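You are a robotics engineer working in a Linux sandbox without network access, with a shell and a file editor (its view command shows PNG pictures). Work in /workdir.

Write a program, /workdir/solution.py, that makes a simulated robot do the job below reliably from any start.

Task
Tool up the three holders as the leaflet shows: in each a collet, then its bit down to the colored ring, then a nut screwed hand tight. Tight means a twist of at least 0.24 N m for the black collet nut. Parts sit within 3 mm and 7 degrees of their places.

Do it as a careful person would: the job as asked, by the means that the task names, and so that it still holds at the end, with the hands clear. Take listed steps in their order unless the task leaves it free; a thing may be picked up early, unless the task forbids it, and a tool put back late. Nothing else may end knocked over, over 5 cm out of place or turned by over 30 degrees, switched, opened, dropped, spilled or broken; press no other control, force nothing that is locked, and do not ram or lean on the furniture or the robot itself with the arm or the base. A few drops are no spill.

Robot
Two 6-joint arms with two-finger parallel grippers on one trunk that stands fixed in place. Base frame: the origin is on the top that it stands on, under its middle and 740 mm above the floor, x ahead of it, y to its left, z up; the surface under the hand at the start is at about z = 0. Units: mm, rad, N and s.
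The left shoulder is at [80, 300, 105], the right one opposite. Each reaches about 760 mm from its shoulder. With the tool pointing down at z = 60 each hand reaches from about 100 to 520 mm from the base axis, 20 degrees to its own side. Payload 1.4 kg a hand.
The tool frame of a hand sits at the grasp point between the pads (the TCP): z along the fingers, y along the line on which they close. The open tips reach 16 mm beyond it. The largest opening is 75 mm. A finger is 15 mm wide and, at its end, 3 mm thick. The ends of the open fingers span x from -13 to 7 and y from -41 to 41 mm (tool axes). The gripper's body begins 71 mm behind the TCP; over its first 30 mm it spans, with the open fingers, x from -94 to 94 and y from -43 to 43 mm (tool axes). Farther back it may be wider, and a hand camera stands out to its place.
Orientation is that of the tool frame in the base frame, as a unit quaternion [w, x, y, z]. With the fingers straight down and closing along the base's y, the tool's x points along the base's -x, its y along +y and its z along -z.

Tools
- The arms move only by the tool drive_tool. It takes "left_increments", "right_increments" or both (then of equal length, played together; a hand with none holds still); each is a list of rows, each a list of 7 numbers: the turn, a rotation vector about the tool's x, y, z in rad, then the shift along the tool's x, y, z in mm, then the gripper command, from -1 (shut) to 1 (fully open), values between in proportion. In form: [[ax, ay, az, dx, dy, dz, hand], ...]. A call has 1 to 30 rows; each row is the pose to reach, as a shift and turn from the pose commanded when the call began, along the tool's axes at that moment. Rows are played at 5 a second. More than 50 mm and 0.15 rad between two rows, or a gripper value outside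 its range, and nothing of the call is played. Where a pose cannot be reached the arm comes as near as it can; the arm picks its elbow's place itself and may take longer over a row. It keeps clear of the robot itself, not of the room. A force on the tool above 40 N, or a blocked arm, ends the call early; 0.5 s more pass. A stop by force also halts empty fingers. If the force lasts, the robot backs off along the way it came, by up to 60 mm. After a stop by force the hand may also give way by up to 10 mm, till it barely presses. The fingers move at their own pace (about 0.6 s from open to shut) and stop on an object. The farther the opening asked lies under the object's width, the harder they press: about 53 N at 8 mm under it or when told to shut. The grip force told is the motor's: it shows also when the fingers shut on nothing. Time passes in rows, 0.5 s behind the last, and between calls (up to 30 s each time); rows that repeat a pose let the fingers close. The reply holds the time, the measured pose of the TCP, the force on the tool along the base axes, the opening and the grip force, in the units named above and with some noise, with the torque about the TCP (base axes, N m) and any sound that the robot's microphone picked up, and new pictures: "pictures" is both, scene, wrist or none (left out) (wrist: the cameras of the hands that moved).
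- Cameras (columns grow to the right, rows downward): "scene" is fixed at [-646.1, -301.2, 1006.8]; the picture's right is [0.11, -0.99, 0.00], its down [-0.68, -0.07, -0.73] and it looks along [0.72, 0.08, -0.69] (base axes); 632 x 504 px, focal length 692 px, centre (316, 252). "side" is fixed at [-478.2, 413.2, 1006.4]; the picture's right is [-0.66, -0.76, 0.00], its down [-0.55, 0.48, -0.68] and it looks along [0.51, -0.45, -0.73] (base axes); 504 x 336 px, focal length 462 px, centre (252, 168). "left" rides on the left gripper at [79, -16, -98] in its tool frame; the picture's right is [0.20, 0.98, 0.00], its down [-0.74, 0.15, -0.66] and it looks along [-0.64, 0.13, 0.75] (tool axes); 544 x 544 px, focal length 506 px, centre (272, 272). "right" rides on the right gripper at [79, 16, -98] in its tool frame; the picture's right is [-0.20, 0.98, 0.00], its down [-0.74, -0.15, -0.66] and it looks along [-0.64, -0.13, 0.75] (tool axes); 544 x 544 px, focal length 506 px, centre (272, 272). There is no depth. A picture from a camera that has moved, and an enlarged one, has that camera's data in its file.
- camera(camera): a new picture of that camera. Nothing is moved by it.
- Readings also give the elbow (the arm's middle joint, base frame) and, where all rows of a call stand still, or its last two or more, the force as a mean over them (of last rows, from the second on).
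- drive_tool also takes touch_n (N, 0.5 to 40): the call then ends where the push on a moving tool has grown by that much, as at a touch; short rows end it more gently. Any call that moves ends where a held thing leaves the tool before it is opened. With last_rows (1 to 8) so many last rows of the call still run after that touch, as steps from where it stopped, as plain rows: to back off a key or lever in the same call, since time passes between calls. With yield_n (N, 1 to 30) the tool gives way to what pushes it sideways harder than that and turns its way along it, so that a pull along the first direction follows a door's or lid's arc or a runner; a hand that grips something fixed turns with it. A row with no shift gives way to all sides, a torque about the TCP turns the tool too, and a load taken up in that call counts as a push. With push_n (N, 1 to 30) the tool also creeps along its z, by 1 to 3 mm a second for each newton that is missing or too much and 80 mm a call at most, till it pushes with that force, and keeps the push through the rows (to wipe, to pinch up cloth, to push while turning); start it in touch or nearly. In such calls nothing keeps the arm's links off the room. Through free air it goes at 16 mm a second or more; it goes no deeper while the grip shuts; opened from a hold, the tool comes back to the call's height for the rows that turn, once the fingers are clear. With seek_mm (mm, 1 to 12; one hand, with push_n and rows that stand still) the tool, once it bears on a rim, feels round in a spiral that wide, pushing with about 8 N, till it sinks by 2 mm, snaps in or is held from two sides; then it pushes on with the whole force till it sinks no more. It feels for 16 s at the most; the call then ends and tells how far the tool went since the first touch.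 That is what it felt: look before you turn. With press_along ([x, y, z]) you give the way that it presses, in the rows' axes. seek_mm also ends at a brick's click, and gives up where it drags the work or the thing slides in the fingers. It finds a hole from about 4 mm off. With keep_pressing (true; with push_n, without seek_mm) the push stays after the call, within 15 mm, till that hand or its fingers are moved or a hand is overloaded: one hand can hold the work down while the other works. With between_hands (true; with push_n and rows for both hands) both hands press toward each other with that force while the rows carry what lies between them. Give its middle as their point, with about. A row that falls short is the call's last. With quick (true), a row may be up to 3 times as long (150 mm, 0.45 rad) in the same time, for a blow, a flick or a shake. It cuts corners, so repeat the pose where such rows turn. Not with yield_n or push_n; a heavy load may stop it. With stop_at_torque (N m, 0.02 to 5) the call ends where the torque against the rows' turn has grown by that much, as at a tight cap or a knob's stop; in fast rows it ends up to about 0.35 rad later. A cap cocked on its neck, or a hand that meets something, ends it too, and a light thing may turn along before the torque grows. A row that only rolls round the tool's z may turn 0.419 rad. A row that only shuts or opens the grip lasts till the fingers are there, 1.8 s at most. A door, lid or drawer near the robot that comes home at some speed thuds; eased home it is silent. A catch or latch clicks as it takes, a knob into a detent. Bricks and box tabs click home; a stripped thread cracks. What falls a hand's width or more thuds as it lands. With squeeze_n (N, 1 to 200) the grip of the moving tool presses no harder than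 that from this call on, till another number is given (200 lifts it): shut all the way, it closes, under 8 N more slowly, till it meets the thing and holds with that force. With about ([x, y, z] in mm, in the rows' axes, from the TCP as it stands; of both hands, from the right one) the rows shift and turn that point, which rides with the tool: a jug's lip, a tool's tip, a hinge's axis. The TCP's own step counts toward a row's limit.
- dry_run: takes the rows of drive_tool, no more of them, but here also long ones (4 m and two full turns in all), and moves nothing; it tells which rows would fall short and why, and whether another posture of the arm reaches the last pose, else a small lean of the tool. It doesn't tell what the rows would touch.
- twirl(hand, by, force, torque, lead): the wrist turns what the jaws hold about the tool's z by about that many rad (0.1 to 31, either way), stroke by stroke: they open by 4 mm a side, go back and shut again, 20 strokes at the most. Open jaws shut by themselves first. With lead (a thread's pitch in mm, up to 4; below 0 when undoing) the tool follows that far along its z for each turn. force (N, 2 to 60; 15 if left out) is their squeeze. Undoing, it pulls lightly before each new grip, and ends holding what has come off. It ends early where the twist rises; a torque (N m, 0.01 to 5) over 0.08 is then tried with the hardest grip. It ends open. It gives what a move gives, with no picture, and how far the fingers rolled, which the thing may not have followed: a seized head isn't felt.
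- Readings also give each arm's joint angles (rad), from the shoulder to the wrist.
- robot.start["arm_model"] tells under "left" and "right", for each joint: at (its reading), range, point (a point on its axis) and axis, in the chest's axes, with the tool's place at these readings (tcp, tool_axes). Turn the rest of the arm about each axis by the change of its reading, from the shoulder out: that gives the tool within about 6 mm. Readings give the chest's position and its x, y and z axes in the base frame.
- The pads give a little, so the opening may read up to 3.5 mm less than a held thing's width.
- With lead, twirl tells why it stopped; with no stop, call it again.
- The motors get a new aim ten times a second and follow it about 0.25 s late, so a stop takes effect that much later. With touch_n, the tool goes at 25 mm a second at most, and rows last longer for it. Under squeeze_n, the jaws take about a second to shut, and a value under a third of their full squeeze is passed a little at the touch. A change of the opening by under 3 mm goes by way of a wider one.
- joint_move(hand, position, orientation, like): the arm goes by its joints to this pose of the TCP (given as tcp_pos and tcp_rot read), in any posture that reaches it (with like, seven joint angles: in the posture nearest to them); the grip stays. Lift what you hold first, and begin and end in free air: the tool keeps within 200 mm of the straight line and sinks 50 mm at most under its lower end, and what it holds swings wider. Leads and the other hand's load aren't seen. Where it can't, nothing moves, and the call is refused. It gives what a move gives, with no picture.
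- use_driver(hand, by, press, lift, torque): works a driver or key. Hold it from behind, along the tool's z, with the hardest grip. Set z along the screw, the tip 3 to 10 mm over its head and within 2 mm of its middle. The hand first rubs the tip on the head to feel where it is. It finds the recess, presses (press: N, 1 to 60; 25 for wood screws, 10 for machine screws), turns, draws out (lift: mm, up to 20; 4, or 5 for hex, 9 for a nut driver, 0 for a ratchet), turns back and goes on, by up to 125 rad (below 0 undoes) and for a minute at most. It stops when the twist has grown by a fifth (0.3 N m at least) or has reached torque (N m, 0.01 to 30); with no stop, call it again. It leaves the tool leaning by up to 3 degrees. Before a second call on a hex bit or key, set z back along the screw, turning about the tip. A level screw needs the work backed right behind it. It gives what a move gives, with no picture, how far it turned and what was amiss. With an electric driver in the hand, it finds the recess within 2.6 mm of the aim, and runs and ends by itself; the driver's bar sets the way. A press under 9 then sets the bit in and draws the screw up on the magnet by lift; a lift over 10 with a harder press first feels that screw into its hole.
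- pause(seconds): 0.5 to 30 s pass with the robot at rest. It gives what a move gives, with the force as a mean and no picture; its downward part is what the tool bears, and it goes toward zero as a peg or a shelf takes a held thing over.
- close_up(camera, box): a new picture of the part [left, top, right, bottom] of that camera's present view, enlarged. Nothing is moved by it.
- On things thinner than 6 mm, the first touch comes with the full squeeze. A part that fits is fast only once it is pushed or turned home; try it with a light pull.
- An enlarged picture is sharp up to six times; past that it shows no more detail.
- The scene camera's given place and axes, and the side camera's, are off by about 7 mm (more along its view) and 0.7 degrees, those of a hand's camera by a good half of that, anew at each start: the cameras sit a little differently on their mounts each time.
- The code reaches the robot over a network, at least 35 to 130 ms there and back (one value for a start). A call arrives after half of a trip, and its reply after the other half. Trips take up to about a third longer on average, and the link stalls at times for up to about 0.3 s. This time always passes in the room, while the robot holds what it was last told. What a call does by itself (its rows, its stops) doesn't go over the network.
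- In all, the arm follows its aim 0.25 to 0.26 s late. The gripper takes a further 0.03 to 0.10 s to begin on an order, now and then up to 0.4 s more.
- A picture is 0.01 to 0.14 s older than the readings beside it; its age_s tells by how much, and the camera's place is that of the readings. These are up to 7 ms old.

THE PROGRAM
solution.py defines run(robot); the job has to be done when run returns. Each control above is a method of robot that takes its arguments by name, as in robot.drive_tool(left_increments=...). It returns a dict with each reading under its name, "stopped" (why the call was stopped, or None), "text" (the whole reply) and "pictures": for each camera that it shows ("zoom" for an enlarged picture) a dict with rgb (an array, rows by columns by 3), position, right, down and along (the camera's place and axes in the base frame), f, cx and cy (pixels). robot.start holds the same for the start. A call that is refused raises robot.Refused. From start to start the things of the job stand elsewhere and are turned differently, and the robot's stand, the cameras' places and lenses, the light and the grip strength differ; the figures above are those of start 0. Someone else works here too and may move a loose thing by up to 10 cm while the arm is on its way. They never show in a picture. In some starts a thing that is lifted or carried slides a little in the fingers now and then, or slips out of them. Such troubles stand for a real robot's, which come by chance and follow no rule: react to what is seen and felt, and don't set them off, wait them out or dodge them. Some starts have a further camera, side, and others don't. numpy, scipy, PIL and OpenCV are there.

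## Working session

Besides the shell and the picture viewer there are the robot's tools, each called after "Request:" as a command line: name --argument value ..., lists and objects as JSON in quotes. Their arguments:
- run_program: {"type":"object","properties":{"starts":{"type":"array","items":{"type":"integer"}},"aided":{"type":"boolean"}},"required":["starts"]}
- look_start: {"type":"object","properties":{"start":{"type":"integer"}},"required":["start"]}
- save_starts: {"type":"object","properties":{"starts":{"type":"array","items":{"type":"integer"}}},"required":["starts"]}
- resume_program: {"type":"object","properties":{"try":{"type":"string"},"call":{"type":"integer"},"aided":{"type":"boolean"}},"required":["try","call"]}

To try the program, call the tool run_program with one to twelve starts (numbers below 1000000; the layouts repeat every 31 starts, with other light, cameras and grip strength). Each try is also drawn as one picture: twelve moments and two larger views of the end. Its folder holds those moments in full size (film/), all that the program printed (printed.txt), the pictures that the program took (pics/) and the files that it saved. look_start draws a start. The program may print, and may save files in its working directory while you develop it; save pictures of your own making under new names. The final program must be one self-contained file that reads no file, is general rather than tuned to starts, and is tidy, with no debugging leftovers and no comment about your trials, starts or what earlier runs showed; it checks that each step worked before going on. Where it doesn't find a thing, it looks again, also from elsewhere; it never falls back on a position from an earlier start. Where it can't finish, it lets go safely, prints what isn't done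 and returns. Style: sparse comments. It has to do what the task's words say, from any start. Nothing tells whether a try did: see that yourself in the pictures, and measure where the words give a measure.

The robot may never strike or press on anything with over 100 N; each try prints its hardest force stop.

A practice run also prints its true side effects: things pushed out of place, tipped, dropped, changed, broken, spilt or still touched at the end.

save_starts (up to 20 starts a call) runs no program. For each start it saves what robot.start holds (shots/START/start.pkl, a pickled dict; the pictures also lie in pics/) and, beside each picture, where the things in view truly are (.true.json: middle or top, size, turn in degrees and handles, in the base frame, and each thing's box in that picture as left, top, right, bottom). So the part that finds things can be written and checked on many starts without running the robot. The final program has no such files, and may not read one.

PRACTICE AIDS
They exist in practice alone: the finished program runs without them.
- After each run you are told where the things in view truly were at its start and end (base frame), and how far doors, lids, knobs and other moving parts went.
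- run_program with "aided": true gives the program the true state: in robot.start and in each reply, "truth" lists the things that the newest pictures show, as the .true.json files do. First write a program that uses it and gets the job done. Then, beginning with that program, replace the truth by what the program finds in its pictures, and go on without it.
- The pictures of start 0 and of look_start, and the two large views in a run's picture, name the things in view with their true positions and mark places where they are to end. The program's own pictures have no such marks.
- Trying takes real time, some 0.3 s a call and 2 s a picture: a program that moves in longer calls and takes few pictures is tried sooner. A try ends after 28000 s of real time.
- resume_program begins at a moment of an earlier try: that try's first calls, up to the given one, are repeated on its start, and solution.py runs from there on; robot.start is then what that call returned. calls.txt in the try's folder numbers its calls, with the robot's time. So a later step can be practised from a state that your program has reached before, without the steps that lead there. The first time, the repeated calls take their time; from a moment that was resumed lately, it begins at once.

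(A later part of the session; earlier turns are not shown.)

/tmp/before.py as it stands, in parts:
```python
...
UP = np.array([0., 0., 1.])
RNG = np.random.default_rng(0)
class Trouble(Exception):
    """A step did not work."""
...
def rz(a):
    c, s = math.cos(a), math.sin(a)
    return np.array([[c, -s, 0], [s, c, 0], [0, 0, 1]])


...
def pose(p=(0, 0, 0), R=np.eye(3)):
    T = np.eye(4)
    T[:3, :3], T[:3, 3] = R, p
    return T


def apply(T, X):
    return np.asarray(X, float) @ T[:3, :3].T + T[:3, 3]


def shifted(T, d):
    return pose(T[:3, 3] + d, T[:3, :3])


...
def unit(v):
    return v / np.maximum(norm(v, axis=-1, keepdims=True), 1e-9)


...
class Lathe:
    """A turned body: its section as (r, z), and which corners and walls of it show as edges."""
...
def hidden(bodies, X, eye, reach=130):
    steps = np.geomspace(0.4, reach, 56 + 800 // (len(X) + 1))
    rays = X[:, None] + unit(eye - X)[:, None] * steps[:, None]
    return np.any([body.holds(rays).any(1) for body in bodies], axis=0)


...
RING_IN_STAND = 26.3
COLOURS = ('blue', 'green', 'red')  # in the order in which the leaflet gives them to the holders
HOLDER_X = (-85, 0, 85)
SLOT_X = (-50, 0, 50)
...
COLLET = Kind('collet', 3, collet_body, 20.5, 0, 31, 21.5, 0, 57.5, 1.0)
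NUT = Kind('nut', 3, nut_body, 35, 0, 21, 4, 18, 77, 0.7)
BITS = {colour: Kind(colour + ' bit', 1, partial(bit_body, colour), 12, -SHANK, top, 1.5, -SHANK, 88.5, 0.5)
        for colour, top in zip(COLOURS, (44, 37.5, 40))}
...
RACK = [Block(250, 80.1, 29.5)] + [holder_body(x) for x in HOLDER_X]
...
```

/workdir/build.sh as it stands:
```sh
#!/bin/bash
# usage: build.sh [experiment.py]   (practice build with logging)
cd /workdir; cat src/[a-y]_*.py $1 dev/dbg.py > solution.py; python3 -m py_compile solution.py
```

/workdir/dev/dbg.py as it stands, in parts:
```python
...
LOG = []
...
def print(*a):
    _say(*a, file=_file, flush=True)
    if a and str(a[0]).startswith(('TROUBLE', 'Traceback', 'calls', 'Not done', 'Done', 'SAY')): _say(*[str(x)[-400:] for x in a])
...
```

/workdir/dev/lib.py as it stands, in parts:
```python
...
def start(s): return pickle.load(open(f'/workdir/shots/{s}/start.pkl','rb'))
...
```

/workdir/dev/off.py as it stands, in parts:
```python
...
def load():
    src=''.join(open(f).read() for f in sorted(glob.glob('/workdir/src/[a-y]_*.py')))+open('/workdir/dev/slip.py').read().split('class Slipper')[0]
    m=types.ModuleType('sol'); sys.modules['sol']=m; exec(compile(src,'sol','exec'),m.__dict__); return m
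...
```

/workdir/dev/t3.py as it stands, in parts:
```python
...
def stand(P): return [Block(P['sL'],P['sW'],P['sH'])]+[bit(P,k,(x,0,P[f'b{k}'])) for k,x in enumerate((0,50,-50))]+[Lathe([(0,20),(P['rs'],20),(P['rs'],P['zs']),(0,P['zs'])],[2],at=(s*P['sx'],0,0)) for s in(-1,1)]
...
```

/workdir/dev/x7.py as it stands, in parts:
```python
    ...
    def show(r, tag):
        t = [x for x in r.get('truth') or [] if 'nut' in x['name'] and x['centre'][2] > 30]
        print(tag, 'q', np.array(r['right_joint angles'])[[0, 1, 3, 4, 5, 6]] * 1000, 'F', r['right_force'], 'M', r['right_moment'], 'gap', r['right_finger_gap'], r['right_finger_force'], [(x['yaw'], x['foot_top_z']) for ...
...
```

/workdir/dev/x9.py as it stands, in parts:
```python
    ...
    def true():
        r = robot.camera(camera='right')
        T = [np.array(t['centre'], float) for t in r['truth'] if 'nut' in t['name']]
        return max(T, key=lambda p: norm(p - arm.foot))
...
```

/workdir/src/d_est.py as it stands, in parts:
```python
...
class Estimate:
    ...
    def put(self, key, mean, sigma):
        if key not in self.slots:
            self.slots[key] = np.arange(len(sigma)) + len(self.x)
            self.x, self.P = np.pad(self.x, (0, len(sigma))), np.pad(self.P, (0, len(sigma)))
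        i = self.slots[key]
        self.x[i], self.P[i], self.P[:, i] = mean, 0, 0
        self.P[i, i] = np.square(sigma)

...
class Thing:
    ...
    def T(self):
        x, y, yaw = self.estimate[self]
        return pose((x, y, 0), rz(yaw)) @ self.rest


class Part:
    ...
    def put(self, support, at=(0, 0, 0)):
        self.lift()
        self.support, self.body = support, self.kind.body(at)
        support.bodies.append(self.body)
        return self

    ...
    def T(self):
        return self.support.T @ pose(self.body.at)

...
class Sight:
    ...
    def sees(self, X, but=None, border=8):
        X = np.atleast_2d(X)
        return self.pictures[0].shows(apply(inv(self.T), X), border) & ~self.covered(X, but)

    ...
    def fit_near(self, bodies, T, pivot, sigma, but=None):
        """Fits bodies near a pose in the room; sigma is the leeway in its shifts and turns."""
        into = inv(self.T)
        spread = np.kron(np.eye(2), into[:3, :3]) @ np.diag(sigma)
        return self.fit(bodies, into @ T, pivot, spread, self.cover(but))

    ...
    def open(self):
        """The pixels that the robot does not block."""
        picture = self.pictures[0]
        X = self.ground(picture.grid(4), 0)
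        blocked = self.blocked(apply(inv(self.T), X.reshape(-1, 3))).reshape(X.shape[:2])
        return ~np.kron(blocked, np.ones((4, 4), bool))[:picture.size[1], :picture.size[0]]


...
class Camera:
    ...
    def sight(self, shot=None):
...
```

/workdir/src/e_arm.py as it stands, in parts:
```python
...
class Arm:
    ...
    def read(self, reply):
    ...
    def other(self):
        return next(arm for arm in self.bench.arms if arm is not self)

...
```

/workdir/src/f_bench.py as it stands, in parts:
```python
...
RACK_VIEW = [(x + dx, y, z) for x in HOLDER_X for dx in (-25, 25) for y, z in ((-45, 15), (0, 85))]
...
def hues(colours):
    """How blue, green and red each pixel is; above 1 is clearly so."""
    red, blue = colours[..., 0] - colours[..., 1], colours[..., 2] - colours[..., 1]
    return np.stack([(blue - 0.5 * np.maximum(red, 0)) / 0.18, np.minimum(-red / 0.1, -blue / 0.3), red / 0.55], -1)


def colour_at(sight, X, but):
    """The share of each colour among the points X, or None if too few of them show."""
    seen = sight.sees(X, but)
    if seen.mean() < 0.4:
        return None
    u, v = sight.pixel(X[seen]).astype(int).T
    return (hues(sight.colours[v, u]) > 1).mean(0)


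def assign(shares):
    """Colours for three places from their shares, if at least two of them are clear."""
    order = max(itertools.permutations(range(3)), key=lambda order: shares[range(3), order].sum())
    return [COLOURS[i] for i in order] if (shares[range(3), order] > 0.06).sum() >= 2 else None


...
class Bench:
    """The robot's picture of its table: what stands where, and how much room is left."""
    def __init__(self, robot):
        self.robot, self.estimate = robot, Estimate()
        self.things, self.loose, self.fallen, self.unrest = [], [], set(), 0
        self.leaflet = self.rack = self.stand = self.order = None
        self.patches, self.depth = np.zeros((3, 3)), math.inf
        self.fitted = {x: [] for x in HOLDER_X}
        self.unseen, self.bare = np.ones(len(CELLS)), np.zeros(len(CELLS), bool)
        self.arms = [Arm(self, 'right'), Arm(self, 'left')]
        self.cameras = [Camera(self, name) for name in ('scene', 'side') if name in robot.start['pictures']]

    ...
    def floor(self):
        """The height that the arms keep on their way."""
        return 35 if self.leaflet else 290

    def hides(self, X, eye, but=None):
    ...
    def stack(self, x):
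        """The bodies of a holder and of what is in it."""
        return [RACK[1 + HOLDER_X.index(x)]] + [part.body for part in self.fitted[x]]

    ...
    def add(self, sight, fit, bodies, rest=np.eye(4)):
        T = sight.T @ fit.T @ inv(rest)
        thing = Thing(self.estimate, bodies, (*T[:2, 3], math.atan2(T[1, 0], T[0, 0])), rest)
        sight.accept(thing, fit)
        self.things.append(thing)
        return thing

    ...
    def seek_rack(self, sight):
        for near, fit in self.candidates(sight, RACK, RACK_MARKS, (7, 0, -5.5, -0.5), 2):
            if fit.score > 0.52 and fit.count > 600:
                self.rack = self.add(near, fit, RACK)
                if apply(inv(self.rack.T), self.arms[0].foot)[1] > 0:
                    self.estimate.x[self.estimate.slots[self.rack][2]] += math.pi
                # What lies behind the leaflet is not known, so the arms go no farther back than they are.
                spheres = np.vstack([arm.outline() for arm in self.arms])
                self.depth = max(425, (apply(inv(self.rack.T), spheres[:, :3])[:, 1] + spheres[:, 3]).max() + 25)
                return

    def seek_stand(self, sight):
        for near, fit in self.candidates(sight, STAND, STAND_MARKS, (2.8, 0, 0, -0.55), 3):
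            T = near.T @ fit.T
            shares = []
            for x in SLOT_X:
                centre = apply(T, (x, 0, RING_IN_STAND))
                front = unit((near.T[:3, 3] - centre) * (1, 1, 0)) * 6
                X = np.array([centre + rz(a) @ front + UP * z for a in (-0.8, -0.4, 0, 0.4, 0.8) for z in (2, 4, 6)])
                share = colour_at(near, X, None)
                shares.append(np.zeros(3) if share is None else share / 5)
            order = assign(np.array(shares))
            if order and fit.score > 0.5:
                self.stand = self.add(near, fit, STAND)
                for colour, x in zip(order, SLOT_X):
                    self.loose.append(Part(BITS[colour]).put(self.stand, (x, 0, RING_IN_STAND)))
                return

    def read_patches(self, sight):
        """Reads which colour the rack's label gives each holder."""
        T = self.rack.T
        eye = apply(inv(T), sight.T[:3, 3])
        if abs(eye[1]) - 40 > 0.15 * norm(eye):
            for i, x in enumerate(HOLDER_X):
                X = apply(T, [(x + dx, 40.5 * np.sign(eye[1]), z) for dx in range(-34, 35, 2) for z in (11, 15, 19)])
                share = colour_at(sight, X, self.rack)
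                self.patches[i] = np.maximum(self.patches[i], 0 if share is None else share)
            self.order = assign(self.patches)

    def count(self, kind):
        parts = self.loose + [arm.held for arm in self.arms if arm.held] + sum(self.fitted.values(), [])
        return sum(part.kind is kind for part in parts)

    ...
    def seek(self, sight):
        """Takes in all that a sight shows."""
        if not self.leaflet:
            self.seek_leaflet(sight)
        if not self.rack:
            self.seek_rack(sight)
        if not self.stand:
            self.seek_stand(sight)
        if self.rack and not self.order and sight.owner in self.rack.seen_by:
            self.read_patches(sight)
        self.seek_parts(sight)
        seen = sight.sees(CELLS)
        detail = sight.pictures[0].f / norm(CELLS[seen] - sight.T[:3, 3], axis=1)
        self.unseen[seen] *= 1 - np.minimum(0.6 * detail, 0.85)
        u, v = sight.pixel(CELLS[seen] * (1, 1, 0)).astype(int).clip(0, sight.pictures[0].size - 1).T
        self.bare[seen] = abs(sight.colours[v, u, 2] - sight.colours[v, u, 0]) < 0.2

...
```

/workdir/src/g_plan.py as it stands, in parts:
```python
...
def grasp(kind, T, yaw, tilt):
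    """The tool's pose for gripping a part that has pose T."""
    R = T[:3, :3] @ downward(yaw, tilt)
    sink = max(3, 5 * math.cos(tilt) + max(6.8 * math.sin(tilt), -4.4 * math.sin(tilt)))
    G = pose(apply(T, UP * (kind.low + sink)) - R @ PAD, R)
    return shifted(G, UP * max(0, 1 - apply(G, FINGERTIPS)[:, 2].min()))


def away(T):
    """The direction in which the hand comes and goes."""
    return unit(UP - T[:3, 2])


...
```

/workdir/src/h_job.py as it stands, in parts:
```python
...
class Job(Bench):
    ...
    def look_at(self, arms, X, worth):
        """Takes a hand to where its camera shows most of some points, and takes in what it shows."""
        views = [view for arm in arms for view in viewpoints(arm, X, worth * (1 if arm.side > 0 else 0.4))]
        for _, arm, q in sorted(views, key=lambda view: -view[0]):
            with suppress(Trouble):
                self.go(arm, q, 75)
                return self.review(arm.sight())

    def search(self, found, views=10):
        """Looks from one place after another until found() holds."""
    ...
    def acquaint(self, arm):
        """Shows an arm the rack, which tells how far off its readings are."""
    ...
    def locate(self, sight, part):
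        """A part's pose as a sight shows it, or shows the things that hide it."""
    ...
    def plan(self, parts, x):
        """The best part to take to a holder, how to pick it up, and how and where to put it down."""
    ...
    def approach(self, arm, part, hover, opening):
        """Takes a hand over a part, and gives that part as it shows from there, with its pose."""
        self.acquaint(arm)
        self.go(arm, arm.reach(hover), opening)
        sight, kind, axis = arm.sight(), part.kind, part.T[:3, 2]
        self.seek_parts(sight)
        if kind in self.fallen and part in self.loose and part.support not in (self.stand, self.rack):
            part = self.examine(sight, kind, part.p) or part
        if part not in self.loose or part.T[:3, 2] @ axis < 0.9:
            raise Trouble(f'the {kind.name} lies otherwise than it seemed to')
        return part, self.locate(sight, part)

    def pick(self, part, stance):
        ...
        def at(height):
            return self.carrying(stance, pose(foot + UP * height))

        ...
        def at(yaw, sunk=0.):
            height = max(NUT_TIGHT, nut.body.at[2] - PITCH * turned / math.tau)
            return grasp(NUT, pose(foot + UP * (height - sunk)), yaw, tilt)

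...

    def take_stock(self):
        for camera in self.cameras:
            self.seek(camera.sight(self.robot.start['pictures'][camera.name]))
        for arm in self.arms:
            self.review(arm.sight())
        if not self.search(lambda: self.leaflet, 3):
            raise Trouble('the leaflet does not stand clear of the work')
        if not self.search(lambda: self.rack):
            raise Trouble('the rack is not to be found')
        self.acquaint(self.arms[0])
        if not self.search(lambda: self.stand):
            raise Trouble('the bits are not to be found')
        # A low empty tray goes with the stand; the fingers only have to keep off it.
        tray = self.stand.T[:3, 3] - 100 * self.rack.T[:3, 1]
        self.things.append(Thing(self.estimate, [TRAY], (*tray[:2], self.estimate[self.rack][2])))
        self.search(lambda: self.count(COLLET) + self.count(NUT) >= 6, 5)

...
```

View /workdir/v/a.png

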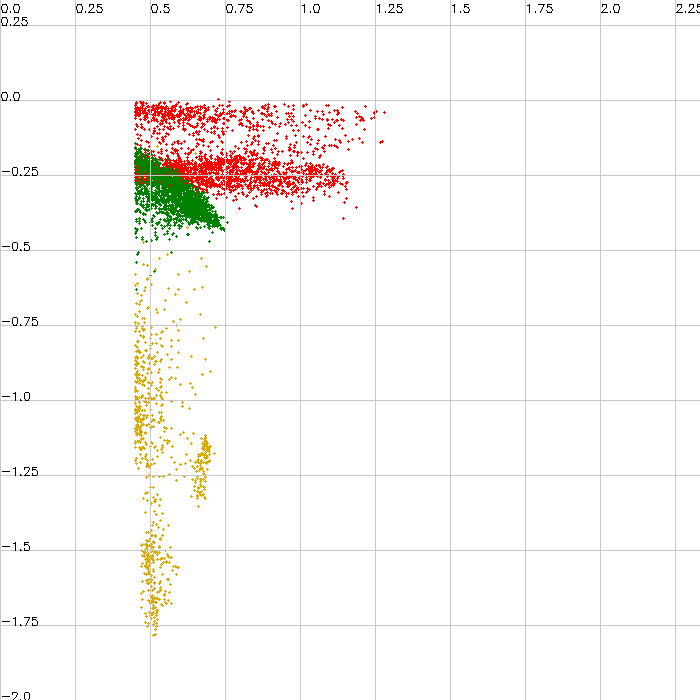

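```bash
cd /workdir && python3 - <<'EOF'
def sub(f,a,b):
    p='src/'+f; s=open(p).read(); assert s.count(a)==1,(f,a); open(p,'w').write(s.replace(a,b))
F,H='f_bench.py','h_job.py'
sub(F,"""    return np.stack([(blue - 0.5 * np.maximum(red, 0)) / 0.18, np.minimum(-red / 0.1, -blue / 0.3), red / 0.55], -1)
""","""    return np.stack([(blue - 0.5 * np.maximum(red, 0)) / 0.18, np.minimum(-red / 0.1, -blue / 0.3),
                     np.minimum(red / 0.55, (red + blue) / 0.37)], -1)
""")
sub(F,'''    """The share of each colour among the points X, or None if too few of them show."""
    seen = sight.sees(X, but)
    if seen.mean() < 0.4:
        return None
''','''    """The share of each colour among the points X; none if too few of them show."""
    seen = sight.sees(X, but)
    if seen.mean() < 0.4:
        return np.zeros(3)
''')
sub(F,'''def assign(shares):
    """Colours for three places from their shares, if at least two of them are clear."""
    order = max(itertools.permutations(range(3)), key=lambda order: shares[range(3), order].sum())
    return [COLOURS[i] for i in order] if (shares[range(3), order] > 0.06).sum() >= 2 else None
''','''def ring_colour(sight, T, slot, taken, but=None):
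    """The colour of the ring in a slot of a stand that has pose T; none if a bit in another slot may hide it."""
    centre, eye = np.array([slot, 0, RING_IN_STAND]), apply(inv(T), sight.T[:3, 3])
    front = unit((eye - centre) * (1, 1, 0)) * 6
    X = np.array([centre + rz(a) @ front + UP * z for a in (-0.8, -0.4, 0, 0.4, 0.8) for z in (2, 4, 6)])
    others = [Lathe([(0, 0), (8, 0), (8, 47), (0, 47)], [], at=(x, 0, RING_IN_STAND)) for x in taken if x != slot]
    return np.zeros(3) if others and hidden(others, X, eye).mean() > 0.2 else colour_at(sight, apply(T, X), but)


def assign(shares, least, number):
    """Colours for three places, if that number of them have at least that share of theirs."""
    order = max(itertools.permutations(range(3)), key=lambda order: shares[range(3), order].sum())
    return [COLOURS[i] for i in order] if (shares[range(3), order] > least).sum() >= number else None
''')
sub(F,"""            shares = []
            for x in SLOT_X:
                centre = apply(T, (x, 0, RING_IN_STAND))
                front = unit((near.T[:3, 3] - centre) * (1, 1, 0)) * 6
                X = np.array([centre + rz(a) @ front + UP * z for a in (-0.8, -0.4, 0, 0.4, 0.8) for z in (2, 4, 6)])
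                share = colour_at(near, X, None)
                shares.append(np.zeros(3) if share is None else share / 5)
            order = assign(np.array(shares))
""","""            order = assign(np.array([ring_colour(near, T, x, SLOT_X) for x in SLOT_X]), 0.3, 2)
""")
sub(F,"""                share = colour_at(sight, X, self.rack)
                self.patches[i] = np.maximum(self.patches[i], 0 if share is None else share)
            self.order = assign(self.patches)
""","""                self.patches[i] = np.maximum(self.patches[i], colour_at(sight, X, self.rack))
            self.order = assign(self.patches, 0.06, 3)

    def check_rack(self, sight):
        \"\"\"Notes the holders that a sight shows, and gives the rack up if one is not where it should be.\"\"\"
        for x in sorted(set(HOLDER_X) - self.holders):
            fit = sight.fit_near(self.stack(x), self.rack.T, (x, 0, 60), (2, 2, 2, 0.005, 0.005, 0.005), self.rack)
            if fit.count > 150 and fit.score > 0.55:
                self.holders.add(x)
            elif fit.count > 150 and fit.score < 0.4:
                return self.drop_rack()

    def drop_rack(self):
        self.things.remove(self.rack)
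        self.rack, self.order, self.holders, self.patches = None, None, set(), np.zeros((3, 3))

    def check_ring(self, sight, part):
        \"\"\"Makes sure of the colour of a bit in the stand.\"\"\"
        bits = [other for other in self.loose if other.support is self.stand]
        shares = ring_colour(sight, self.stand.T, part.body.at[0], [bit.body.at[0] for bit in bits], self.stand)
        for bit in bits:
            if shares.max() > 0.5 and bit is not part and bit.kind is BITS[COLOURS[shares.argmax()]]:
                here, there = part.body.at, bit.body.at
                part.put(self.stand, there)
                bit.put(self.stand, here)
                raise Trouble(f'the {bit.kind.name} was taken for the {part.kind.name}')
""")
sub(F,"""            if fit.score > 0.52 and fit.count > 600:
                self.rack = self.add(near, fit, RACK)
""","""            if fit.score > 0.45:
                # The holders repeat, so an outline that is one holder off also fits in part.
                along = [near.fit_near(RACK, near.T @ fit.T @ pose((x, 0, 0)), fit.pivot, (3, 3, 3, 0.01, 0.01, 0.02))
                         for x in HOLDER_X[::2]]
                fit = max([fit] + along, key=lambda fit: (fit.score - 0.45) * fit.count)
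            if fit.score > 0.52 and fit.count > 600:
                self.rack = self.add(near, fit, RACK)
""")
sub(F,"""        self.patches, self.depth = np.zeros((3, 3)), math.inf
""","""        self.holders, self.patches, self.depth = set(), np.zeros((3, 3)), math.inf
""")
sub(F,"""        return 35 if self.leaflet else 290
""","""        return 290 if not self.leaflet else 35 if self.stand and len(self.holders) == 3 else 75
""")
sub(F,"""        if not self.rack:
            self.seek_rack(sight)
""","""        if self.rack and sight.owner in self.arms and sight.owner in self.rack.seen_by:
            self.check_rack(sight)
        if not self.rack:
            self.seek_rack(sight)
""")
sub(H,"""        if not self.search(lambda: self.rack):
            raise Trouble('the rack is not to be found')
        self.acquaint(self.arms[0])
""","""        self.find_rack()
        self.acquaint(self.arms[0])
""")
sub(H,"""    def take_stock(self):
""","""    def find_rack(self):
        \"\"\"Seeks the rack until a hand's camera has shown each of its holders.\"\"\"
        for view in range(9):
            if len(self.holders) == 3 or not self.search(lambda: self.rack):
                break
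            rack, worth = self.rack, np.repeat([1 if x in self.holders else 4 for x in HOLDER_X], 4)
            self.look_at(self.arms[:1], apply(rack.T, RACK_VIEW), worth * RNG.uniform(0.5, 1, len(worth)))
            if view % 3 == 2 and self.rack is rack and not self.holders:
                self.drop_rack()
        if len(self.holders) < 3:
            raise Trouble('the rack is not to be found')

    def take_stock(self):
""")
sub(H,"""        return part, self.locate(sight, part)
""","""        T = self.locate(sight, part)
        if part.support is self.stand:
            self.check_ring(sight, part)
        return part, T
""")
EOF
cat > dev/x11.py <<'EOF'


_rp = Bench.read_patches
def _logged_rp(self, sight):
    _rp(self, sight)
    print('PATCHES call', self.robot.n, sight.owner.name, apply(inv(self.rack.T), sight.T[:3, 3]), self.patches.ravel(), self.order)
Bench.read_patches = _logged_rp
_add = Bench.add
def _logged_add(self, sight, fit, bodies, *a):
    t = _add(self, sight, fit, bodies, *a); print('ADD call', self.robot.n, sight.owner.name, len(bodies), self.estimate[t], fit.score, fit.count); return t
Bench.add = _logged_add
_rc = ring_colour
def ring_colour(sight, T, slot, *a):
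    r = _rc(sight, T, slot, *a); print('RING call', sight.bench.robot.n, sight.owner.name, len(a), slot, r); return r
_cr = Bench.check_rack
def _logged_cr(self, sight):
    if len(self.holders) < 3:
        print('CHECK<', self.robot.n, sight.owner.name); _cr(self, sight); print('CHECK>', self.holders, bool(self.rack))
Bench.check_rack = _logged_cr
_dr = Bench.drop_rack
def _logged_dr(self):
    print('SAY dropped rack at call', self.robot.n, self.estimate[self.rack]); _dr(self)
Bench.drop_rack = _logged_dr
def _work(self):
    r = self.robot
    truth = {t['name']: t for t in r.start['truth']}
    try:
        self.take_stock()
        n = r.n
        part = next(p for p in self.loose if p.kind is BITS[COLOURS[int(r.start['right_tcp_pos'][0] * 10) % 3]])
        cost, part, out, into, spot = self.plan([part], 0)
        G = grasp(part.kind, part.T, out.yaw, out.tilt)
        self.approach(out.arm, part, shifted(G, 70 * away(G)), out.opening)
    finally:
        known = {}
        for l in [r.start] + [l[3] for l in LOG if l[0] > 0]:
            for t in l.get('truth') or []:
                if not any(norm(np.subtract(t['centre'], u)) < 6 for u in known.setdefault(t['name'], [])): known[t['name']].append(np.array(t['centre']))
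        def err(name, p): return min([norm((u - p)[:2]) for k, v in known.items() if name in k for u in v], default=-1)
        bad = [f'{p.kind.name}{np.round(p.p).astype(int).tolist()}' for p in self.loose if not err(p.kind.name.split()[0] if p.kind is not COLLET else 'spring', p.p) < 22]
        off = self.rack and self.stand and apply(inv(self.rack.T), self.stand.T[:3, 3])[:2]
        print('SAY stand-in-rack', off, self.order, 'n', self.count(COLLET), self.count(NUT), 'BAD' if bad else 'ok', bad, 'leaflet', self.leaflet and round(err('leaflet', apply(self.leaflet.T, (0, -25, 0)))))
Job.work = _work
Job.finish = lambda self: None
EOF
./build.sh dev/x11.py
```

```text
(no output)
```

Request:
run_program --starts '[80,86,1000,1001,1002,1003,1004,1005,1006,1007,1008,1009]' --aided true

```text
start 80: the program ran to its end; ended at 11 s after 19 calls; force stops 0; side effects: none; picture: runs/041_start80/film.png
truly, at the start (base frame, mm): spring collet middle [414.0, 21.0, 16.0], turned 133.0 degrees; spring collet middle [278.0, -211.0, 16.0], turned -29.0 degrees; spring collet middle [452.0, -25.0, 16.0], turned 135.0 degrees; blue drill bit middle [262.0, 78.0, 36.0], turned -45.0 degrees; green sanding drum middle [297.0, 42.0, 33.0], turned -45.0 degrees; red ball probe middle [226.0, 113.0, 34.0], turned -45.0 degrees; black collet nut middle [723.0, -485.0, 11.0], turned 23.0 degrees; black collet nut middle [327.0, -185.0, 11.0], turned 171.0 degrees; black collet nut middle [490.0, -371.0, 11.0], turned -162.0 degrees; tooling leaflet middle [587.0, 95.0, 133.0], turned -51.0 degrees
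truly, at the end (base frame, mm): spring collet middle [414.0, 21.0, 16.0], turned 133.0 degrees; spring collet middle [278.0, -211.0, 16.0], turned -29.0 degrees; spring collet middle [452.0, -25.0, 16.0], turned 135.0 degrees; blue drill bit middle [262.0, 78.0, 36.0], turned -45.0 degrees; green sanding drum middle [297.0, 42.0, 33.0], turned -45.0 degrees; red ball probe middle [226.0, 113.0, 34.0], turned -45.0 degrees; black collet nut middle [723.0, -485.0, 11.0], turned 23.0 degrees; black collet nut middle [327.0, -185.0, 11.0], turned 171.0 degrees; black collet nut middle [490.0, -371.0, 11.0], turned -162.0 degrees; tooling leaflet middle [587.0, 95.0, 133.0], turned -51.0 degrees
SAY dropped rack at call 13 [ 411.66 -151.37    5.5 ]
SAY dropped rack at call 16 [ 412.34 -151.39    5.5 ]
SAY dropped rack at call 19 [ 412.53 -151.21   -0.78]
SAY stand-in-rack None None n 3 3 ok [] leaflet 29
Not done: the rack is not to be found
calls 19 time 0.0

start 86: the program ran to its end; ended at 6 s after 15 calls; force stops 0; side effects: none; picture: runs/041_start86/film.png
truly, at the start (base frame, mm): spring collet middle [312.0, -214.0, 16.0], turned 102.0 degrees; spring collet middle [243.0, -123.0, 16.0], turned 105.0 degrees; spring collet middle [335.0, -58.0, 16.0], turned -34.0 degrees; blue drill bit middle [297.0, 42.0, 36.0], turned -45.0 degrees; green sanding drum middle [332.0, 7.0, 33.0], turned -45.0 degrees; red ball probe middle [262.0, 78.0, 34.0], turned -45.0 degrees; black collet nut middle [598.0, -322.0, 11.0], turned -132.0 degrees; black collet nut middle [505.0, -75.0, 11.0], turned -93.0 degrees; black collet nut middle [526.0, -535.0, 11.0], turned 158.0 degrees; tooling leaflet middle [642.0, 35.0, 133.0], turned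 -44.0 degrees
truly, at the end (base frame, mm): spring collet middle [312.0, -214.0, 16.0], turned 102.0 degrees; spring collet middle [243.0, -123.0, 16.0], turned 105.0 degrees; spring collet middle [335.0, -58.0, 16.0], turned -34.0 degrees; blue drill bit middle [297.0, 42.0, 36.0], turned -45.0 degrees; green sanding drum middle [332.0, 7.0, 33.0], turned -45.0 degrees; red ball probe middle [262.0, 78.0, 34.0], turned -45.0 degrees; black collet nut middle [598.0, -322.0, 11.0], turned -132.0 degrees; black collet nut middle [505.0, -75.0, 11.0], turned -93.0 degrees; black collet nut middle [526.0, -535.0, 11.0], turned 158.0 degrees; tooling leaflet middle [642.0, 35.0, 133.0], turned -44.0 degrees
SAY stand-in-rack [-270.05   50.02] ['blue', 'green', 'red'] n 3 3 ok [] leaflet 30
Not done: the rack is not to be found
calls 15 time 0.0

start 1000: the program ran to its end; ended at 14 s after 28 calls; force stops 0; side effects: none; picture: runs/041_start1000/film.png
truly, at the start (base frame, mm): spring collet middle [325.0, 123.0, 16.0], turned 78.0 degrees; spring collet middle [563.0, -103.0, 16.0], turned -84.0 degrees; spring collet middle [269.0, 215.0, 16.0], turned -154.0 degrees; blue drill bit middle [297.0, 42.0, 36.0], turned -45.0 degrees; green sanding drum middle [332.0, 7.0, 33.0], turned -45.0 degrees; red ball probe middle [262.0, 78.0, 34.0], turned -45.0 degrees; black collet nut middle [324.0, -221.0, 11.0], turned 44.0 degrees; black collet nut middle [762.0, -541.0, 11.0], turned 108.0 degrees; black collet nut middle [634.0, -260.0, 11.0], turned -31.0 degrees; tooling leaflet middle [626.0, 52.0, 133.0], turned -51.0 degrees
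truly, at the end (base frame, mm): spring collet middle [325.0, 123.0, 16.0], turned 78.0 degrees; spring collet middle [563.0, -103.0, 16.0], turned -84.0 degrees; spring collet middle [269.0, 215.0, 16.0], turned -154.0 degrees; blue drill bit middle [297.0, 42.0, 36.0], turned -45.0 degrees; green sanding drum middle [332.0, 7.0, 33.0], turned -45.0 degrees; red ball probe middle [262.0, 78.0, 34.0], turned -45.0 degrees; black collet nut middle [324.0, -221.0, 11.0], turned 44.0 degrees; black collet nut middle [762.0, -541.0, 11.0], turned 108.0 degrees; black collet nut middle [634.0, -260.0, 11.0], turned -31.0 degrees; tooling leaflet middle [626.0, 52.0, 133.0], turned -51.0 degrees
SAY dropped rack at call 14 [ 458.16 -179.17   -0.79]
SAY dropped rack at call 20 [ 457.61 -176.17    5.5 ]
SAY dropped rack at call 28 [ 457.98 -176.05    5.5 ]
SAY stand-in-rack None None n 3 2 ok [] leaflet 14
Not done: the rack is not to be found
calls 28 time 0.0

start 1001: the program ran to its end; ended at 12 s after 21 calls; force stops 0; side effects: none; picture: runs/041_start1001/film.png
truly, at the start (base frame, mm): spring collet middle [130.0, 139.0, 16.0], turned 136.0 degrees; spring collet middle [310.0, -163.0, 16.0], turned 83.0 degrees; spring collet middle [226.0, -180.0, 16.0], turned 67.0 degrees; blue drill bit middle [262.0, 78.0, 36.0], turned -45.0 degrees; green sanding drum middle [297.0, 42.0, 33.0], turned -45.0 degrees; red ball probe middle [226.0, 113.0, 34.0], turned -45.0 degrees; black collet nut middle [280.0, -257.0, 11.0], turned 36.0 degrees; black collet nut middle [624.0, -270.0, 11.0], turned -11.0 degrees; black collet nut middle [594.0, -180.0, 11.0], turned 0.0 degrees; tooling leaflet middle [544.0, 124.0, 133.0], turned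 -39.0 degrees
truly, at the end (base frame, mm): spring collet middle [130.0, 139.0, 16.0], turned 136.0 degrees; spring collet middle [310.0, -163.0, 16.0], turned 83.0 degrees; spring collet middle [226.0, -180.0, 16.0], turned 67.0 degrees; blue drill bit middle [262.0, 78.0, 36.0], turned -45.0 degrees; green sanding drum middle [297.0, 42.0, 33.0], turned -45.0 degrees; red ball probe middle [226.0, 113.0, 34.0], turned -45.0 degrees; black collet nut middle [280.0, -257.0, 11.0], turned 36.0 degrees; black collet nut middle [624.0, -270.0, 11.0], turned -11.0 degrees; black collet nut middle [594.0, -180.0, 11.0], turned 0.0 degrees; tooling leaflet middle [544.0, 124.0, 133.0], turned -39.0 degrees
SAY dropped rack at call 15 [ 412.28 -147.81   -0.79]
SAY dropped rack at call 18 [ 415.14 -148.12   -0.79]
SAY dropped rack at call 21 [ 415.05 -148.01   -0.79]
SAY stand-in-rack None None n 3 3 ok [] leaflet 28
Not done: the rack is not to be found
calls 21 time 0.0

start 1002: the program ran to its end; ended at 9 s after 14 calls; force stops 0; side effects: none; picture: runs/041_start1002/film.png
truly, at the start (base frame, mm): spring collet middle [55.0, 72.0, 16.0], turned 63.0 degrees; spring collet middle [251.0, -170.0, 16.0], turned 48.0 degrees; spring collet middle [303.0, 66.0, 16.0], turned 115.0 degrees; blue drill bit middle [191.0, 78.0, 36.0], turned -45.0 degrees; green sanding drum middle [226.0, 42.0, 33.0], turned -45.0 degrees; red ball probe middle [156.0, 113.0, 34.0], turned -45.0 degrees; black collet nut middle [522.0, -236.0, 11.0], turned -163.0 degrees; black collet nut middle [373.0, -380.0, 11.0], turned 59.0 degrees; black collet nut middle [439.0, -325.0, 11.0], turned -7.0 degrees; tooling leaflet middle [612.0, -20.0,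 133.0], turned -37.0 degrees
truly, at the end (base frame, mm): spring collet middle [55.0, 72.0, 16.0], turned 63.0 degrees; spring collet middle [251.0, -170.0, 16.0], turned 48.0 degrees; spring collet middle [303.0, 66.0, 16.0], turned 115.0 degrees; blue drill bit middle [191.0, 78.0, 36.0], turned -45.0 degrees; green sanding drum middle [226.0, 42.0, 33.0], turned -45.0 degrees; red ball probe middle [156.0, 113.0, 34.0], turned -45.0 degrees; black collet nut middle [522.0, -236.0, 11.0], turned -163.0 degrees; black collet nut middle [373.0, -380.0, 11.0], turned 59.0 degrees; black collet nut middle [439.0, -325.0, 11.0], turned -7.0 degrees; tooling leaflet middle [612.0, -20.0, 133.0], turned -37.0 degrees
SAY dropped rack at call 8 [ 352.42 -152.4    -0.79]
SAY dropped rack at call 11 [ 350.91 -151.89    5.49]
SAY dropped rack at call 14 [ 350.64 -151.71   -0.79]
SAY stand-in-rack None None n 3 3 ok [] leaflet 26
Not done: the rack is not to be found
calls 14 time 0.0

start 1003: the program ran to its end; ended at 17 s after 32 calls; force stops 0; side effects: none; picture: runs/041_start1003/film.png
truly, at the start (base frame, mm): spring collet middle [179.0, 134.0, 16.0], turned 173.0 degrees; spring collet middle [229.0, -92.0, 16.0], turned 83.0 degrees; spring collet middle [298.0, 39.0, 16.0], turned 174.0 degrees; blue drill bit middle [226.0, 42.0, 36.0], turned -45.0 degrees; green sanding drum middle [262.0, 7.0, 33.0], turned -45.0 degrees; red ball probe middle [191.0, 78.0, 34.0], turned -45.0 degrees; black collet nut middle [337.0, -339.0, 11.0], turned 24.0 degrees; black collet nut middle [624.0, -365.0, 11.0], turned 52.0 degrees; black collet nut middle [567.0, -225.0, 11.0], turned 99.0 degrees; tooling leaflet middle [634.0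, -44.0, 133.0], turned -37.0 degrees
truly, at the end (base frame, mm): spring collet middle [179.0, 134.0, 16.0], turned 173.0 degrees; spring collet middle [229.0, -92.0, 16.0], turned 83.0 degrees; spring collet middle [298.0, 39.0, 16.0], turned 174.0 degrees; blue drill bit middle [226.0, 42.0, 36.0], turned -45.0 degrees; green sanding drum middle [262.0, 7.0, 33.0], turned -45.0 degrees; red ball probe middle [191.0, 78.0, 34.0], turned -45.0 degrees; black collet nut middle [337.0, -339.0, 11.0], turned 24.0 degrees; black collet nut middle [624.0, -365.0, 11.0], turned 52.0 degrees; black collet nut middle [567.0, -225.0, 11.0], turned 99.0 degrees; tooling leaflet middle [634.0, -44.0, 133.0], turned -37.0 degrees
SAY dropped rack at call 17 [ 375.04 -188.54   -0.78]
SAY dropped rack at call 25 [ 377.59 -186.02    5.49]
SAY dropped rack at call 32 [ 378.28 -185.5    -0.79]
SAY stand-in-rack None None n 3 3 BAD ['collet[730, 324, 16]'] leaflet 30
Not done: the rack is not to be found
calls 32 time 0.0

start 1004: the program ran to its end; ended at 11 s after 19 calls; force stops 0; side effects: none; picture: runs/041_start1004/film.png
truly, at the start (base frame, mm): spring collet middle [64.0, 69.0, 16.0], turned -9.0 degrees; spring collet middle [283.0, 260.0, 16.0], turned 152.0 degrees; spring collet middle [252.0, 141.0, 16.0], turned 175.0 degrees; blue drill bit middle [230.0, 90.0, 36.0], turned 0.0 degrees; green sanding drum middle [280.0, 90.0, 33.0], turned 0.0 degrees; red ball probe middle [180.0, 90.0, 34.0], turned 0.0 degrees; black collet nut middle [398.0, -80.0, 11.0], turned 9.0 degrees; black collet nut middle [557.0, -75.0, 11.0], turned -88.0 degrees; black collet nut middle [758.0, -110.0, 11.0], turned -53.0 degrees; tooling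 leaflet middle [554.0, 256.0, 133.0], turned 18.0 degrees
truly, at the end (base frame, mm): spring collet middle [64.0, 69.0, 16.0], turned -9.0 degrees; spring collet middle [283.0, 260.0, 16.0], turned 152.0 degrees; spring collet middle [252.0, 141.0, 16.0], turned 175.0 degrees; blue drill bit middle [230.0, 90.0, 36.0], turned 0.0 degrees; green sanding drum middle [280.0, 90.0, 33.0], turned 0.0 degrees; red ball probe middle [180.0, 90.0, 34.0], turned 0.0 degrees; black collet nut middle [398.0, -80.0, 11.0], turned 9.0 degrees; black collet nut middle [557.0, -75.0, 11.0], turned -88.0 degrees; black collet nut middle [758.0, -110.0, 11.0], turned -53.0 degrees; tooling leaflet middle [554.0, 256.0, 133.0], turned 18.0 degrees
SAY dropped rack at call 13 [495.32  38.78   0.  ]
SAY dropped rack at call 16 [500.53  40.43  -0.  ]
SAY dropped rack at call 19 [500.48  41.26   6.28]
SAY stand-in-rack None None n 3 3 ok [] leaflet 23
Not done: the rack is not to be found
calls 19 time 0.0

start 1005: the program ran to its end; ended at 13 s after 24 calls; force stops 0; side effects: none; picture: runs/041_start1005/film.png
truly, at the start (base frame, mm): spring collet middle [349.0, 44.0, 16.0], turned -178.0 degrees; spring collet middle [262.0, -202.0, 16.0], turned -180.0 degrees; spring collet middle [228.0, -227.0, 16.0], turned 145.0 degrees; blue drill bit middle [191.0, 78.0, 36.0], turned -45.0 degrees; green sanding drum middle [226.0, 42.0, 33.0], turned -45.0 degrees; black collet nut middle [422.0, -14.0, 11.0], turned 56.0 degrees; black collet nut middle [387.0, -395.0, 11.0], turned -115.0 degrees; black collet nut middle [553.0, -491.0, 11.0], turned 10.0 degrees; tooling leaflet middle [525.0, 94.0, 133.0], turned -43.0 degrees
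truly, at the end (base frame, mm): spring collet middle [349.0, 44.0, 16.0], turned -178.0 degrees; spring collet middle [262.0, -202.0, 16.0], turned -180.0 degrees; spring collet middle [228.0, -227.0, 16.0], turned 145.0 degrees; blue drill bit middle [191.0, 78.0, 36.0], turned -45.0 degrees; green sanding drum middle [226.0, 42.0, 33.0], turned -45.0 degrees; black collet nut middle [422.0, -14.0, 11.0], turned 56.0 degrees; black collet nut middle [387.0, -395.0, 11.0], turned -115.0 degrees; black collet nut middle [553.0, -491.0, 11.0], turned 10.0 degrees; tooling leaflet middle [525.0, 94.0, 133.0], turned -43.0 degrees
SAY dropped rack at call 12 [ 329.19 -128.68    5.52]
SAY dropped rack at call 18 [ 332.15 -135.26   -0.77]
SAY dropped rack at call 24 [ 332.49 -135.63   -0.77]
SAY stand-in-rack None None n 3 3 BAD ['nut[405, 0, 10]'] leaflet 34
Not done: the rack is not to be found
calls 24 time 0.0

start 1006: the program ran to its end; ended at 10 s after 20 calls; force stops 0; side effects: none; picture: runs/041_start1006/film.png
truly, at the start (base frame, mm): spring collet middle [164.0, -58.0, 16.0], turned 4.0 degrees; spring collet middle [267.0, -234.0, 16.0], turned 65.0 degrees; spring collet middle [355.0, 65.0, 16.0], turned -47.0 degrees; blue drill bit middle [226.0, 113.0, 36.0], turned -45.0 degrees; green sanding drum middle [262.0, 78.0, 33.0], turned -45.0 degrees; red ball probe middle [191.0, 148.0, 34.0], turned -45.0 degrees; black collet nut middle [384.0, -338.0, 11.0], turned -65.0 degrees; black collet nut middle [634.0, -284.0, 11.0], turned 78.0 degrees; black collet nut middle [647.0, -194.0, 11.0], turned 118.0 degrees; tooling leaflet middle [526.0, 138.0, 133.0], turned -56.0 degrees
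truly, at the end (base frame, mm): spring collet middle [164.0, -58.0, 16.0], turned 4.0 degrees; spring collet middle [267.0, -234.0, 16.0], turned 65.0 degrees; spring collet middle [355.0, 65.0, 16.0], turned -47.0 degrees; blue drill bit middle [226.0, 113.0, 36.0], turned -45.0 degrees; green sanding drum middle [262.0, 78.0, 33.0], turned -45.0 degrees; red ball probe middle [191.0, 148.0, 34.0], turned -45.0 degrees; black collet nut middle [384.0, -338.0, 11.0], turned -65.0 degrees; black collet nut middle [634.0, -284.0, 11.0], turned 78.0 degrees; black collet nut middle [647.0, -194.0, 11.0], turned 118.0 degrees; tooling leaflet middle [526.0, 138.0, 133.0], turned -56.0 degrees
SAY dropped rack at call 14 [ 383.12 -104.87    5.51]
SAY dropped rack at call 17 [ 381.96 -108.49   -0.78]
SAY dropped rack at call 20 [ 381.84 -108.45    5.5 ]
SAY stand-in-rack None None n 3 3 ok [] leaflet 22
Not done: the rack is not to be found
calls 20 time 0.0

start 1007: the program ran to its end; ended at 18 s after 32 calls; force stops 0; side effects: none; picture: runs/041_start1007/film.png
truly, at the start (base frame, mm): spring collet middle [166.0, 97.0, 16.0], turned 31.0 degrees; spring collet middle [399.0, 75.0, 16.0], turned -176.0 degrees; spring collet middle [414.0, -29.0, 16.0], turned -161.0 degrees; blue drill bit middle [297.0, 42.0, 36.0], turned -45.0 degrees; green sanding drum middle [332.0, 7.0, 33.0], turned -45.0 degrees; red ball probe middle [262.0, 78.0, 34.0], turned -45.0 degrees; black collet nut middle [405.0, -241.0, 11.0], turned -130.0 degrees; black collet nut middle [375.0, -324.0, 11.0], turned 37.0 degrees; black collet nut middle [487.0, -479.0, 11.0], turned -15.0 degrees; tooling leaflet middle [685.0, -79.0, 133.0], turned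 -37.0 degrees
truly, at the end (base frame, mm): spring collet middle [166.0, 97.0, 16.0], turned 31.0 degrees; spring collet middle [399.0, 75.0, 16.0], turned -176.0 degrees; spring collet middle [414.0, -29.0, 16.0], turned -161.0 degrees; blue drill bit middle [297.0, 42.0, 36.0], turned -45.0 degrees; green sanding drum middle [332.0, 7.0, 33.0], turned -45.0 degrees; red ball probe middle [262.0, 78.0, 34.0], turned -45.0 degrees; black collet nut middle [405.0, -241.0, 11.0], turned -130.0 degrees; black collet nut middle [375.0, -324.0, 11.0], turned 37.0 degrees; black collet nut middle [487.0, -479.0, 11.0], turned -15.0 degrees; tooling leaflet middle [685.0, -79.0, 133.0], turned -37.0 degrees
SAY dropped rack at call 18 [ 450.18 -185.23   -0.78]
SAY dropped rack at call 25 [ 451.31 -183.4    -0.78]
SAY dropped rack at call 32 [ 451.4  -183.27   -0.78]
SAY stand-in-rack None None n 3 3 ok [] leaflet 23
Not done: the rack is not to be found
calls 32 time 0.0

start 1008: the program ran to its end; ended at 13 s after 25 calls; force stops 0; side effects: none; picture: runs/041_start1008/film.png
truly, at the start (base frame, mm): spring collet middle [224.0, -81.0, 16.0], turned -73.0 degrees; spring collet middle [373.0, 145.0, 16.0], turned 145.0 degrees; spring collet middle [255.0, 171.0, 16.0], turned 107.0 degrees; blue drill bit middle [230.0, 90.0, 36.0], turned 0.0 degrees; green sanding drum middle [280.0, 90.0, 33.0], turned 0.0 degrees; red ball probe middle [180.0, 90.0, 34.0], turned 0.0 degrees; black collet nut middle [507.0, 119.0, 11.0], turned 51.0 degrees; black collet nut middle [505.0, -68.0, 11.0], turned -4.0 degrees; black collet nut middle [679.0, -13.0, 11.0], turned 95.0 degrees; tooling leaflet middle [528.0, 348.0, 133.0],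 turned 0.0 degrees
truly, at the end (base frame, mm): spring collet middle [224.0, -81.0, 16.0], turned -73.0 degrees; spring collet middle [373.0, 145.0, 16.0], turned 145.0 degrees; spring collet middle [255.0, 171.0, 16.0], turned 107.0 degrees; blue drill bit middle [230.0, 90.0, 36.0], turned 0.0 degrees; green sanding drum middle [280.0, 90.0, 33.0], turned 0.0 degrees; red ball probe middle [180.0, 90.0, 34.0], turned 0.0 degrees; black collet nut middle [507.0, 119.0, 11.0], turned 51.0 degrees; black collet nut middle [505.0, -68.0, 11.0], turned -4.0 degrees; black collet nut middle [679.0, -13.0, 11.0], turned 95.0 degrees; tooling leaflet middle [528.0, 348.0, 133.0], turned 0.0 degrees
SAY dropped rack at call 11 [503.42  41.23   0.  ]
SAY dropped rack at call 19 [501.03  43.13   0.01]
SAY dropped rack at call 25 [501.17  43.06   0.01]
SAY stand-in-rack None None n 3 2 ok [] leaflet 21
Not done: the rack is not to be found
calls 25 time 0.0

start 1009: the program ran to its end; ended at 10 s after 13 calls; force stops 0; side effects: none; picture: runs/041_start1009/film.png
truly, at the start (base frame, mm): spring collet middle [308.0, 79.0, 16.0], turned 74.0 degrees; spring collet middle [199.0, 165.0, 16.0], turned -100.0 degrees; spring collet middle [428.0, -151.0, 16.0], turned 144.0 degrees; blue drill bit middle [156.0, 42.0, 36.0], turned -45.0 degrees; green sanding drum middle [191.0, 7.0, 33.0], turned -45.0 degrees; red ball probe middle [120.0, 78.0, 34.0], turned -45.0 degrees; black collet nut middle [374.0, -122.0, 11.0], turned -34.0 degrees; black collet nut middle [381.0, -357.0, 11.0], turned -3.0 degrees; black collet nut middle [505.0, -411.0, 11.0], turned -151.0 degrees; tooling leaflet middle [566.0, -51.0, 133.0], turned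 -38.0 degrees
truly, at the end (base frame, mm): spring collet middle [308.0, 79.0, 16.0], turned 74.0 degrees; spring collet middle [199.0, 165.0, 16.0], turned -100.0 degrees; spring collet middle [428.0, -151.0, 16.0], turned 144.0 degrees; blue drill bit middle [156.0, 42.0, 36.0], turned -45.0 degrees; green sanding drum middle [191.0, 7.0, 33.0], turned -45.0 degrees; red ball probe middle [120.0, 78.0, 34.0], turned -45.0 degrees; black collet nut middle [374.0, -122.0, 11.0], turned -34.0 degrees; black collet nut middle [381.0, -357.0, 11.0], turned -3.0 degrees; black collet nut middle [505.0, -411.0, 11.0], turned -151.0 degrees; tooling leaflet middle [566.0, -51.0, 133.0], turned -38.0 degrees
SAY dropped rack at call 9 [ 313.59 -187.19   -0.79]
SAY dropped rack at call 11 [ 311.86 -187.01   -0.79]
SAY dropped rack at call 13 [ 311.51 -187.23    5.49]
SAY stand-in-rack None None n 3 3 ok [] leaflet 28
Not done: the rack is not to be found
calls 13 time 0.0
```

Request:
save_starts --starts '[2000,2001,2002,2003,2004,2005,2006,2007,2008,2009,2010,2011,2012,2013,2014,2015,2016,2018,2021,2022]'

```text
shots/2000: start.pkl, pics/000_scene.true.json, pics/000_right.true.json, pics/000_left.true.json, pics/000_side.true.json
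shots/2001: start.pkl, pics/000_scene.true.json, pics/000_right.true.json, pics/000_left.true.json, pics/000_side.true.json
shots/2002: start.pkl, pics/000_scene.true.json, pics/000_right.true.json, pics/000_left.true.json, pics/000_side.true.json
shots/2003: start.pkl, pics/000_scene.true.json, pics/000_right.true.json, pics/000_left.true.json, pics/000_side.true.json
shots/2004: start.pkl, pics/000_scene.true.json, pics/000_right.true.json, pics/000_left.true.json, pics/000_side.true.json
shots/2005: start.pkl, pics/000_scene.true.json, pics/000_right.true.json, pics/000_left.true.json, pics/000_side.true.json
shots/2006: start.pkl, pics/000_scene.true.json, pics/000_right.true.json, pics/000_left.true.json, pics/000_side.true.json
shots/2007: start.pkl, pics/000_scene.true.json, pics/000_right.true.json, pics/000_left.true.json, pics/000_side.true.json
shots/2008: start.pkl, pics/000_scene.true.json, pics/000_right.true.json, pics/000_left.true.json, pics/000_side.true.json
shots/2009: start.pkl, pics/000_scene.true.json, pics/000_right.true.json, pics/000_left.true.json, pics/000_side.true.json
shots/2010: start.pkl, pics/000_scene.true.json, pics/000_right.true.json, pics/000_left.true.json, pics/000_side.true.json
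shots/2011: start.pkl, pics/000_scene.true.json, pics/000_right.true.json, pics/000_left.true.json, pics/000_side.true.json
shots/2012: start.pkl, pics/000_scene.true.json, pics/000_right.true.json, pics/000_left.true.json, pics/000_side.true.json
shots/2013: start.pkl, pics/000_scene.true.json, pics/000_right.true.json, pics/000_left.true.json, pics/000_side.true.json
shots/2014: start.pkl, pics/000_scene.true.json, pics/000_right.true.json, pics/000_left.true.json, pics/000_side.true.json
shots/2015: start.pkl, pics/000_scene.true.json, pics/000_right.true.json, pics/000_left.true.json, pics/000_side.true.json
shots/2016: start.pkl, pics/000_scene.true.json, pics/000_right.true.json, pics/000_left.true.json, pics/000_side.true.json
shots/2018: start.pkl, pics/000_scene.true.json, pics/000_right.true.json, pics/000_left.true.json, pics/000_side.true.json
shots/2021: start.pkl, pics/000_scene.true.json, pics/000_right.true.json, pics/000_left.true.json, pics/000_side.true.json
shots/2022: start.pkl, pics/000_scene.true.json, pics/000_right.true.json, pics/000_left.true.json, pics/000_side.true.json
```

```bash
cd /workdir; nproc; grep -l "start.pkl" dev/*.py; sed -n 1,60p dev/t21.py | cut -c1-200 | head -40
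```

```text
2
dev/kin0.py
dev/lib.py
from t9 import *
from an3 import reading
import glob
ims=[]
for s in [1,3,7,9,13,20,24,26,14,17]:
    S=start(s);B=true_bench(s)
    for cam in B.cameras:
        P=Picture(S['pictures'][cam.name])
        for A in B.arms:
            T=inv(P.pose)@A.tool;c=apply(T,(60,10*A.side,-100));uv=P.pixel(c)
            side=abs(unit(c)@T[:3,1])
            if P.shows(c,45) and side>.55:
                k=5;im=cv2.resize((255*(cv2.getRectSubPix(P.rgb,(70,70),tuple(map(float,uv-.5)))/255)**.6).astype(np.uint8),None,fx=k,fy=k,interpolation=cv2.INTER_CUBIC)
                for x,y,z,r in hand_spheres(A.side,75)[-3:]:
                    p=apply(T,(x,y,z));cv2.circle(im,tuple(((P.pixel(p)-uv+35)*k).astype(int).tolist()),int(r*P.f/p[2]*k),(0,255,0))
                p=apply(T,(79,16*A.side,-98));cv2.circle(im,tuple(((P.pixel(p)-uv+35)*k).astype(int).tolist()),2,(255,0,0))
                ims.append((side,im))
ims=[i for _,i in sorted(ims,key=lambda a:-a[0])][:4];print(len(ims))
cv2.imwrite('/workdir/v/cam.png',np.hstack(ims)[...,::-1])
```

```bash
cd /workdir && python3 - <<'EOF'
import json
from PIL import Image
for s in (18,2002,2033-31, 24,2008,19,2003):
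    try:
        d=json.load(open(f'shots/{s}/pics/000_scene.json')); print(s,s%31,d['position'],d['f'])
    except Exception as e: print(s,e)
for r in ('039_start80','039_start86','039_start81'):
    d=json.load(open(f'runs/{r}/pics/000_scene.json')); print(r,d['position'],d['f'])
print(open('shots/2000/pics/000_scene.true.json').read()[:500])
EOF
```

```text
18 18 [1050.1, -675.6, 733.2] 544.3
2002 18 [-160.6, 19.6, 904.1] 556.8
2002 18 [-160.6, 19.6, 904.1] 556.8
24 24 [-297.2, 434.1, 1067.3] 692.4
2008 24 [507.6, -944.3, 741.4] 566.7
19 19 [933.4, -280.9, 996.0] 555.0
2003 19 [745.8, -1217.6, 930.4] 692.4
039_start80 [1045.7, -676.4, 737.5] 542.7
039_start86 [-410.3, -180.7, 1185.6] 692.4
039_start81 [-618.8, -290.6, 1091.0] 692.4
{"time_s": 0.0, "things": [{"name": "spring collet", "centre": [224.0, -81.0, 16.0], "size": [21.0, 20.0, 31.0], "yaw": -73.0, "tilt": 0, "foot_top_z": [0.0, 31.0], "box": [241, 433, 258, 456]}, {"name": "spring collet", "centre": [373.0, 145.0, 16.0], "size": [21.0, 20.0, 31.0], "yaw": 145.0, "tilt": 0, "foot_top_z": [0.0, 31.0], "box": [229, 262, 244, 283]}, {"name": "spring collet", "centre": [255.0, 171.0, 16.0], "size": [21.0, 20.0, 31.0], "yaw": 107.0, "tilt": 0, "foot_top_z": [0.0, 31.0],
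```

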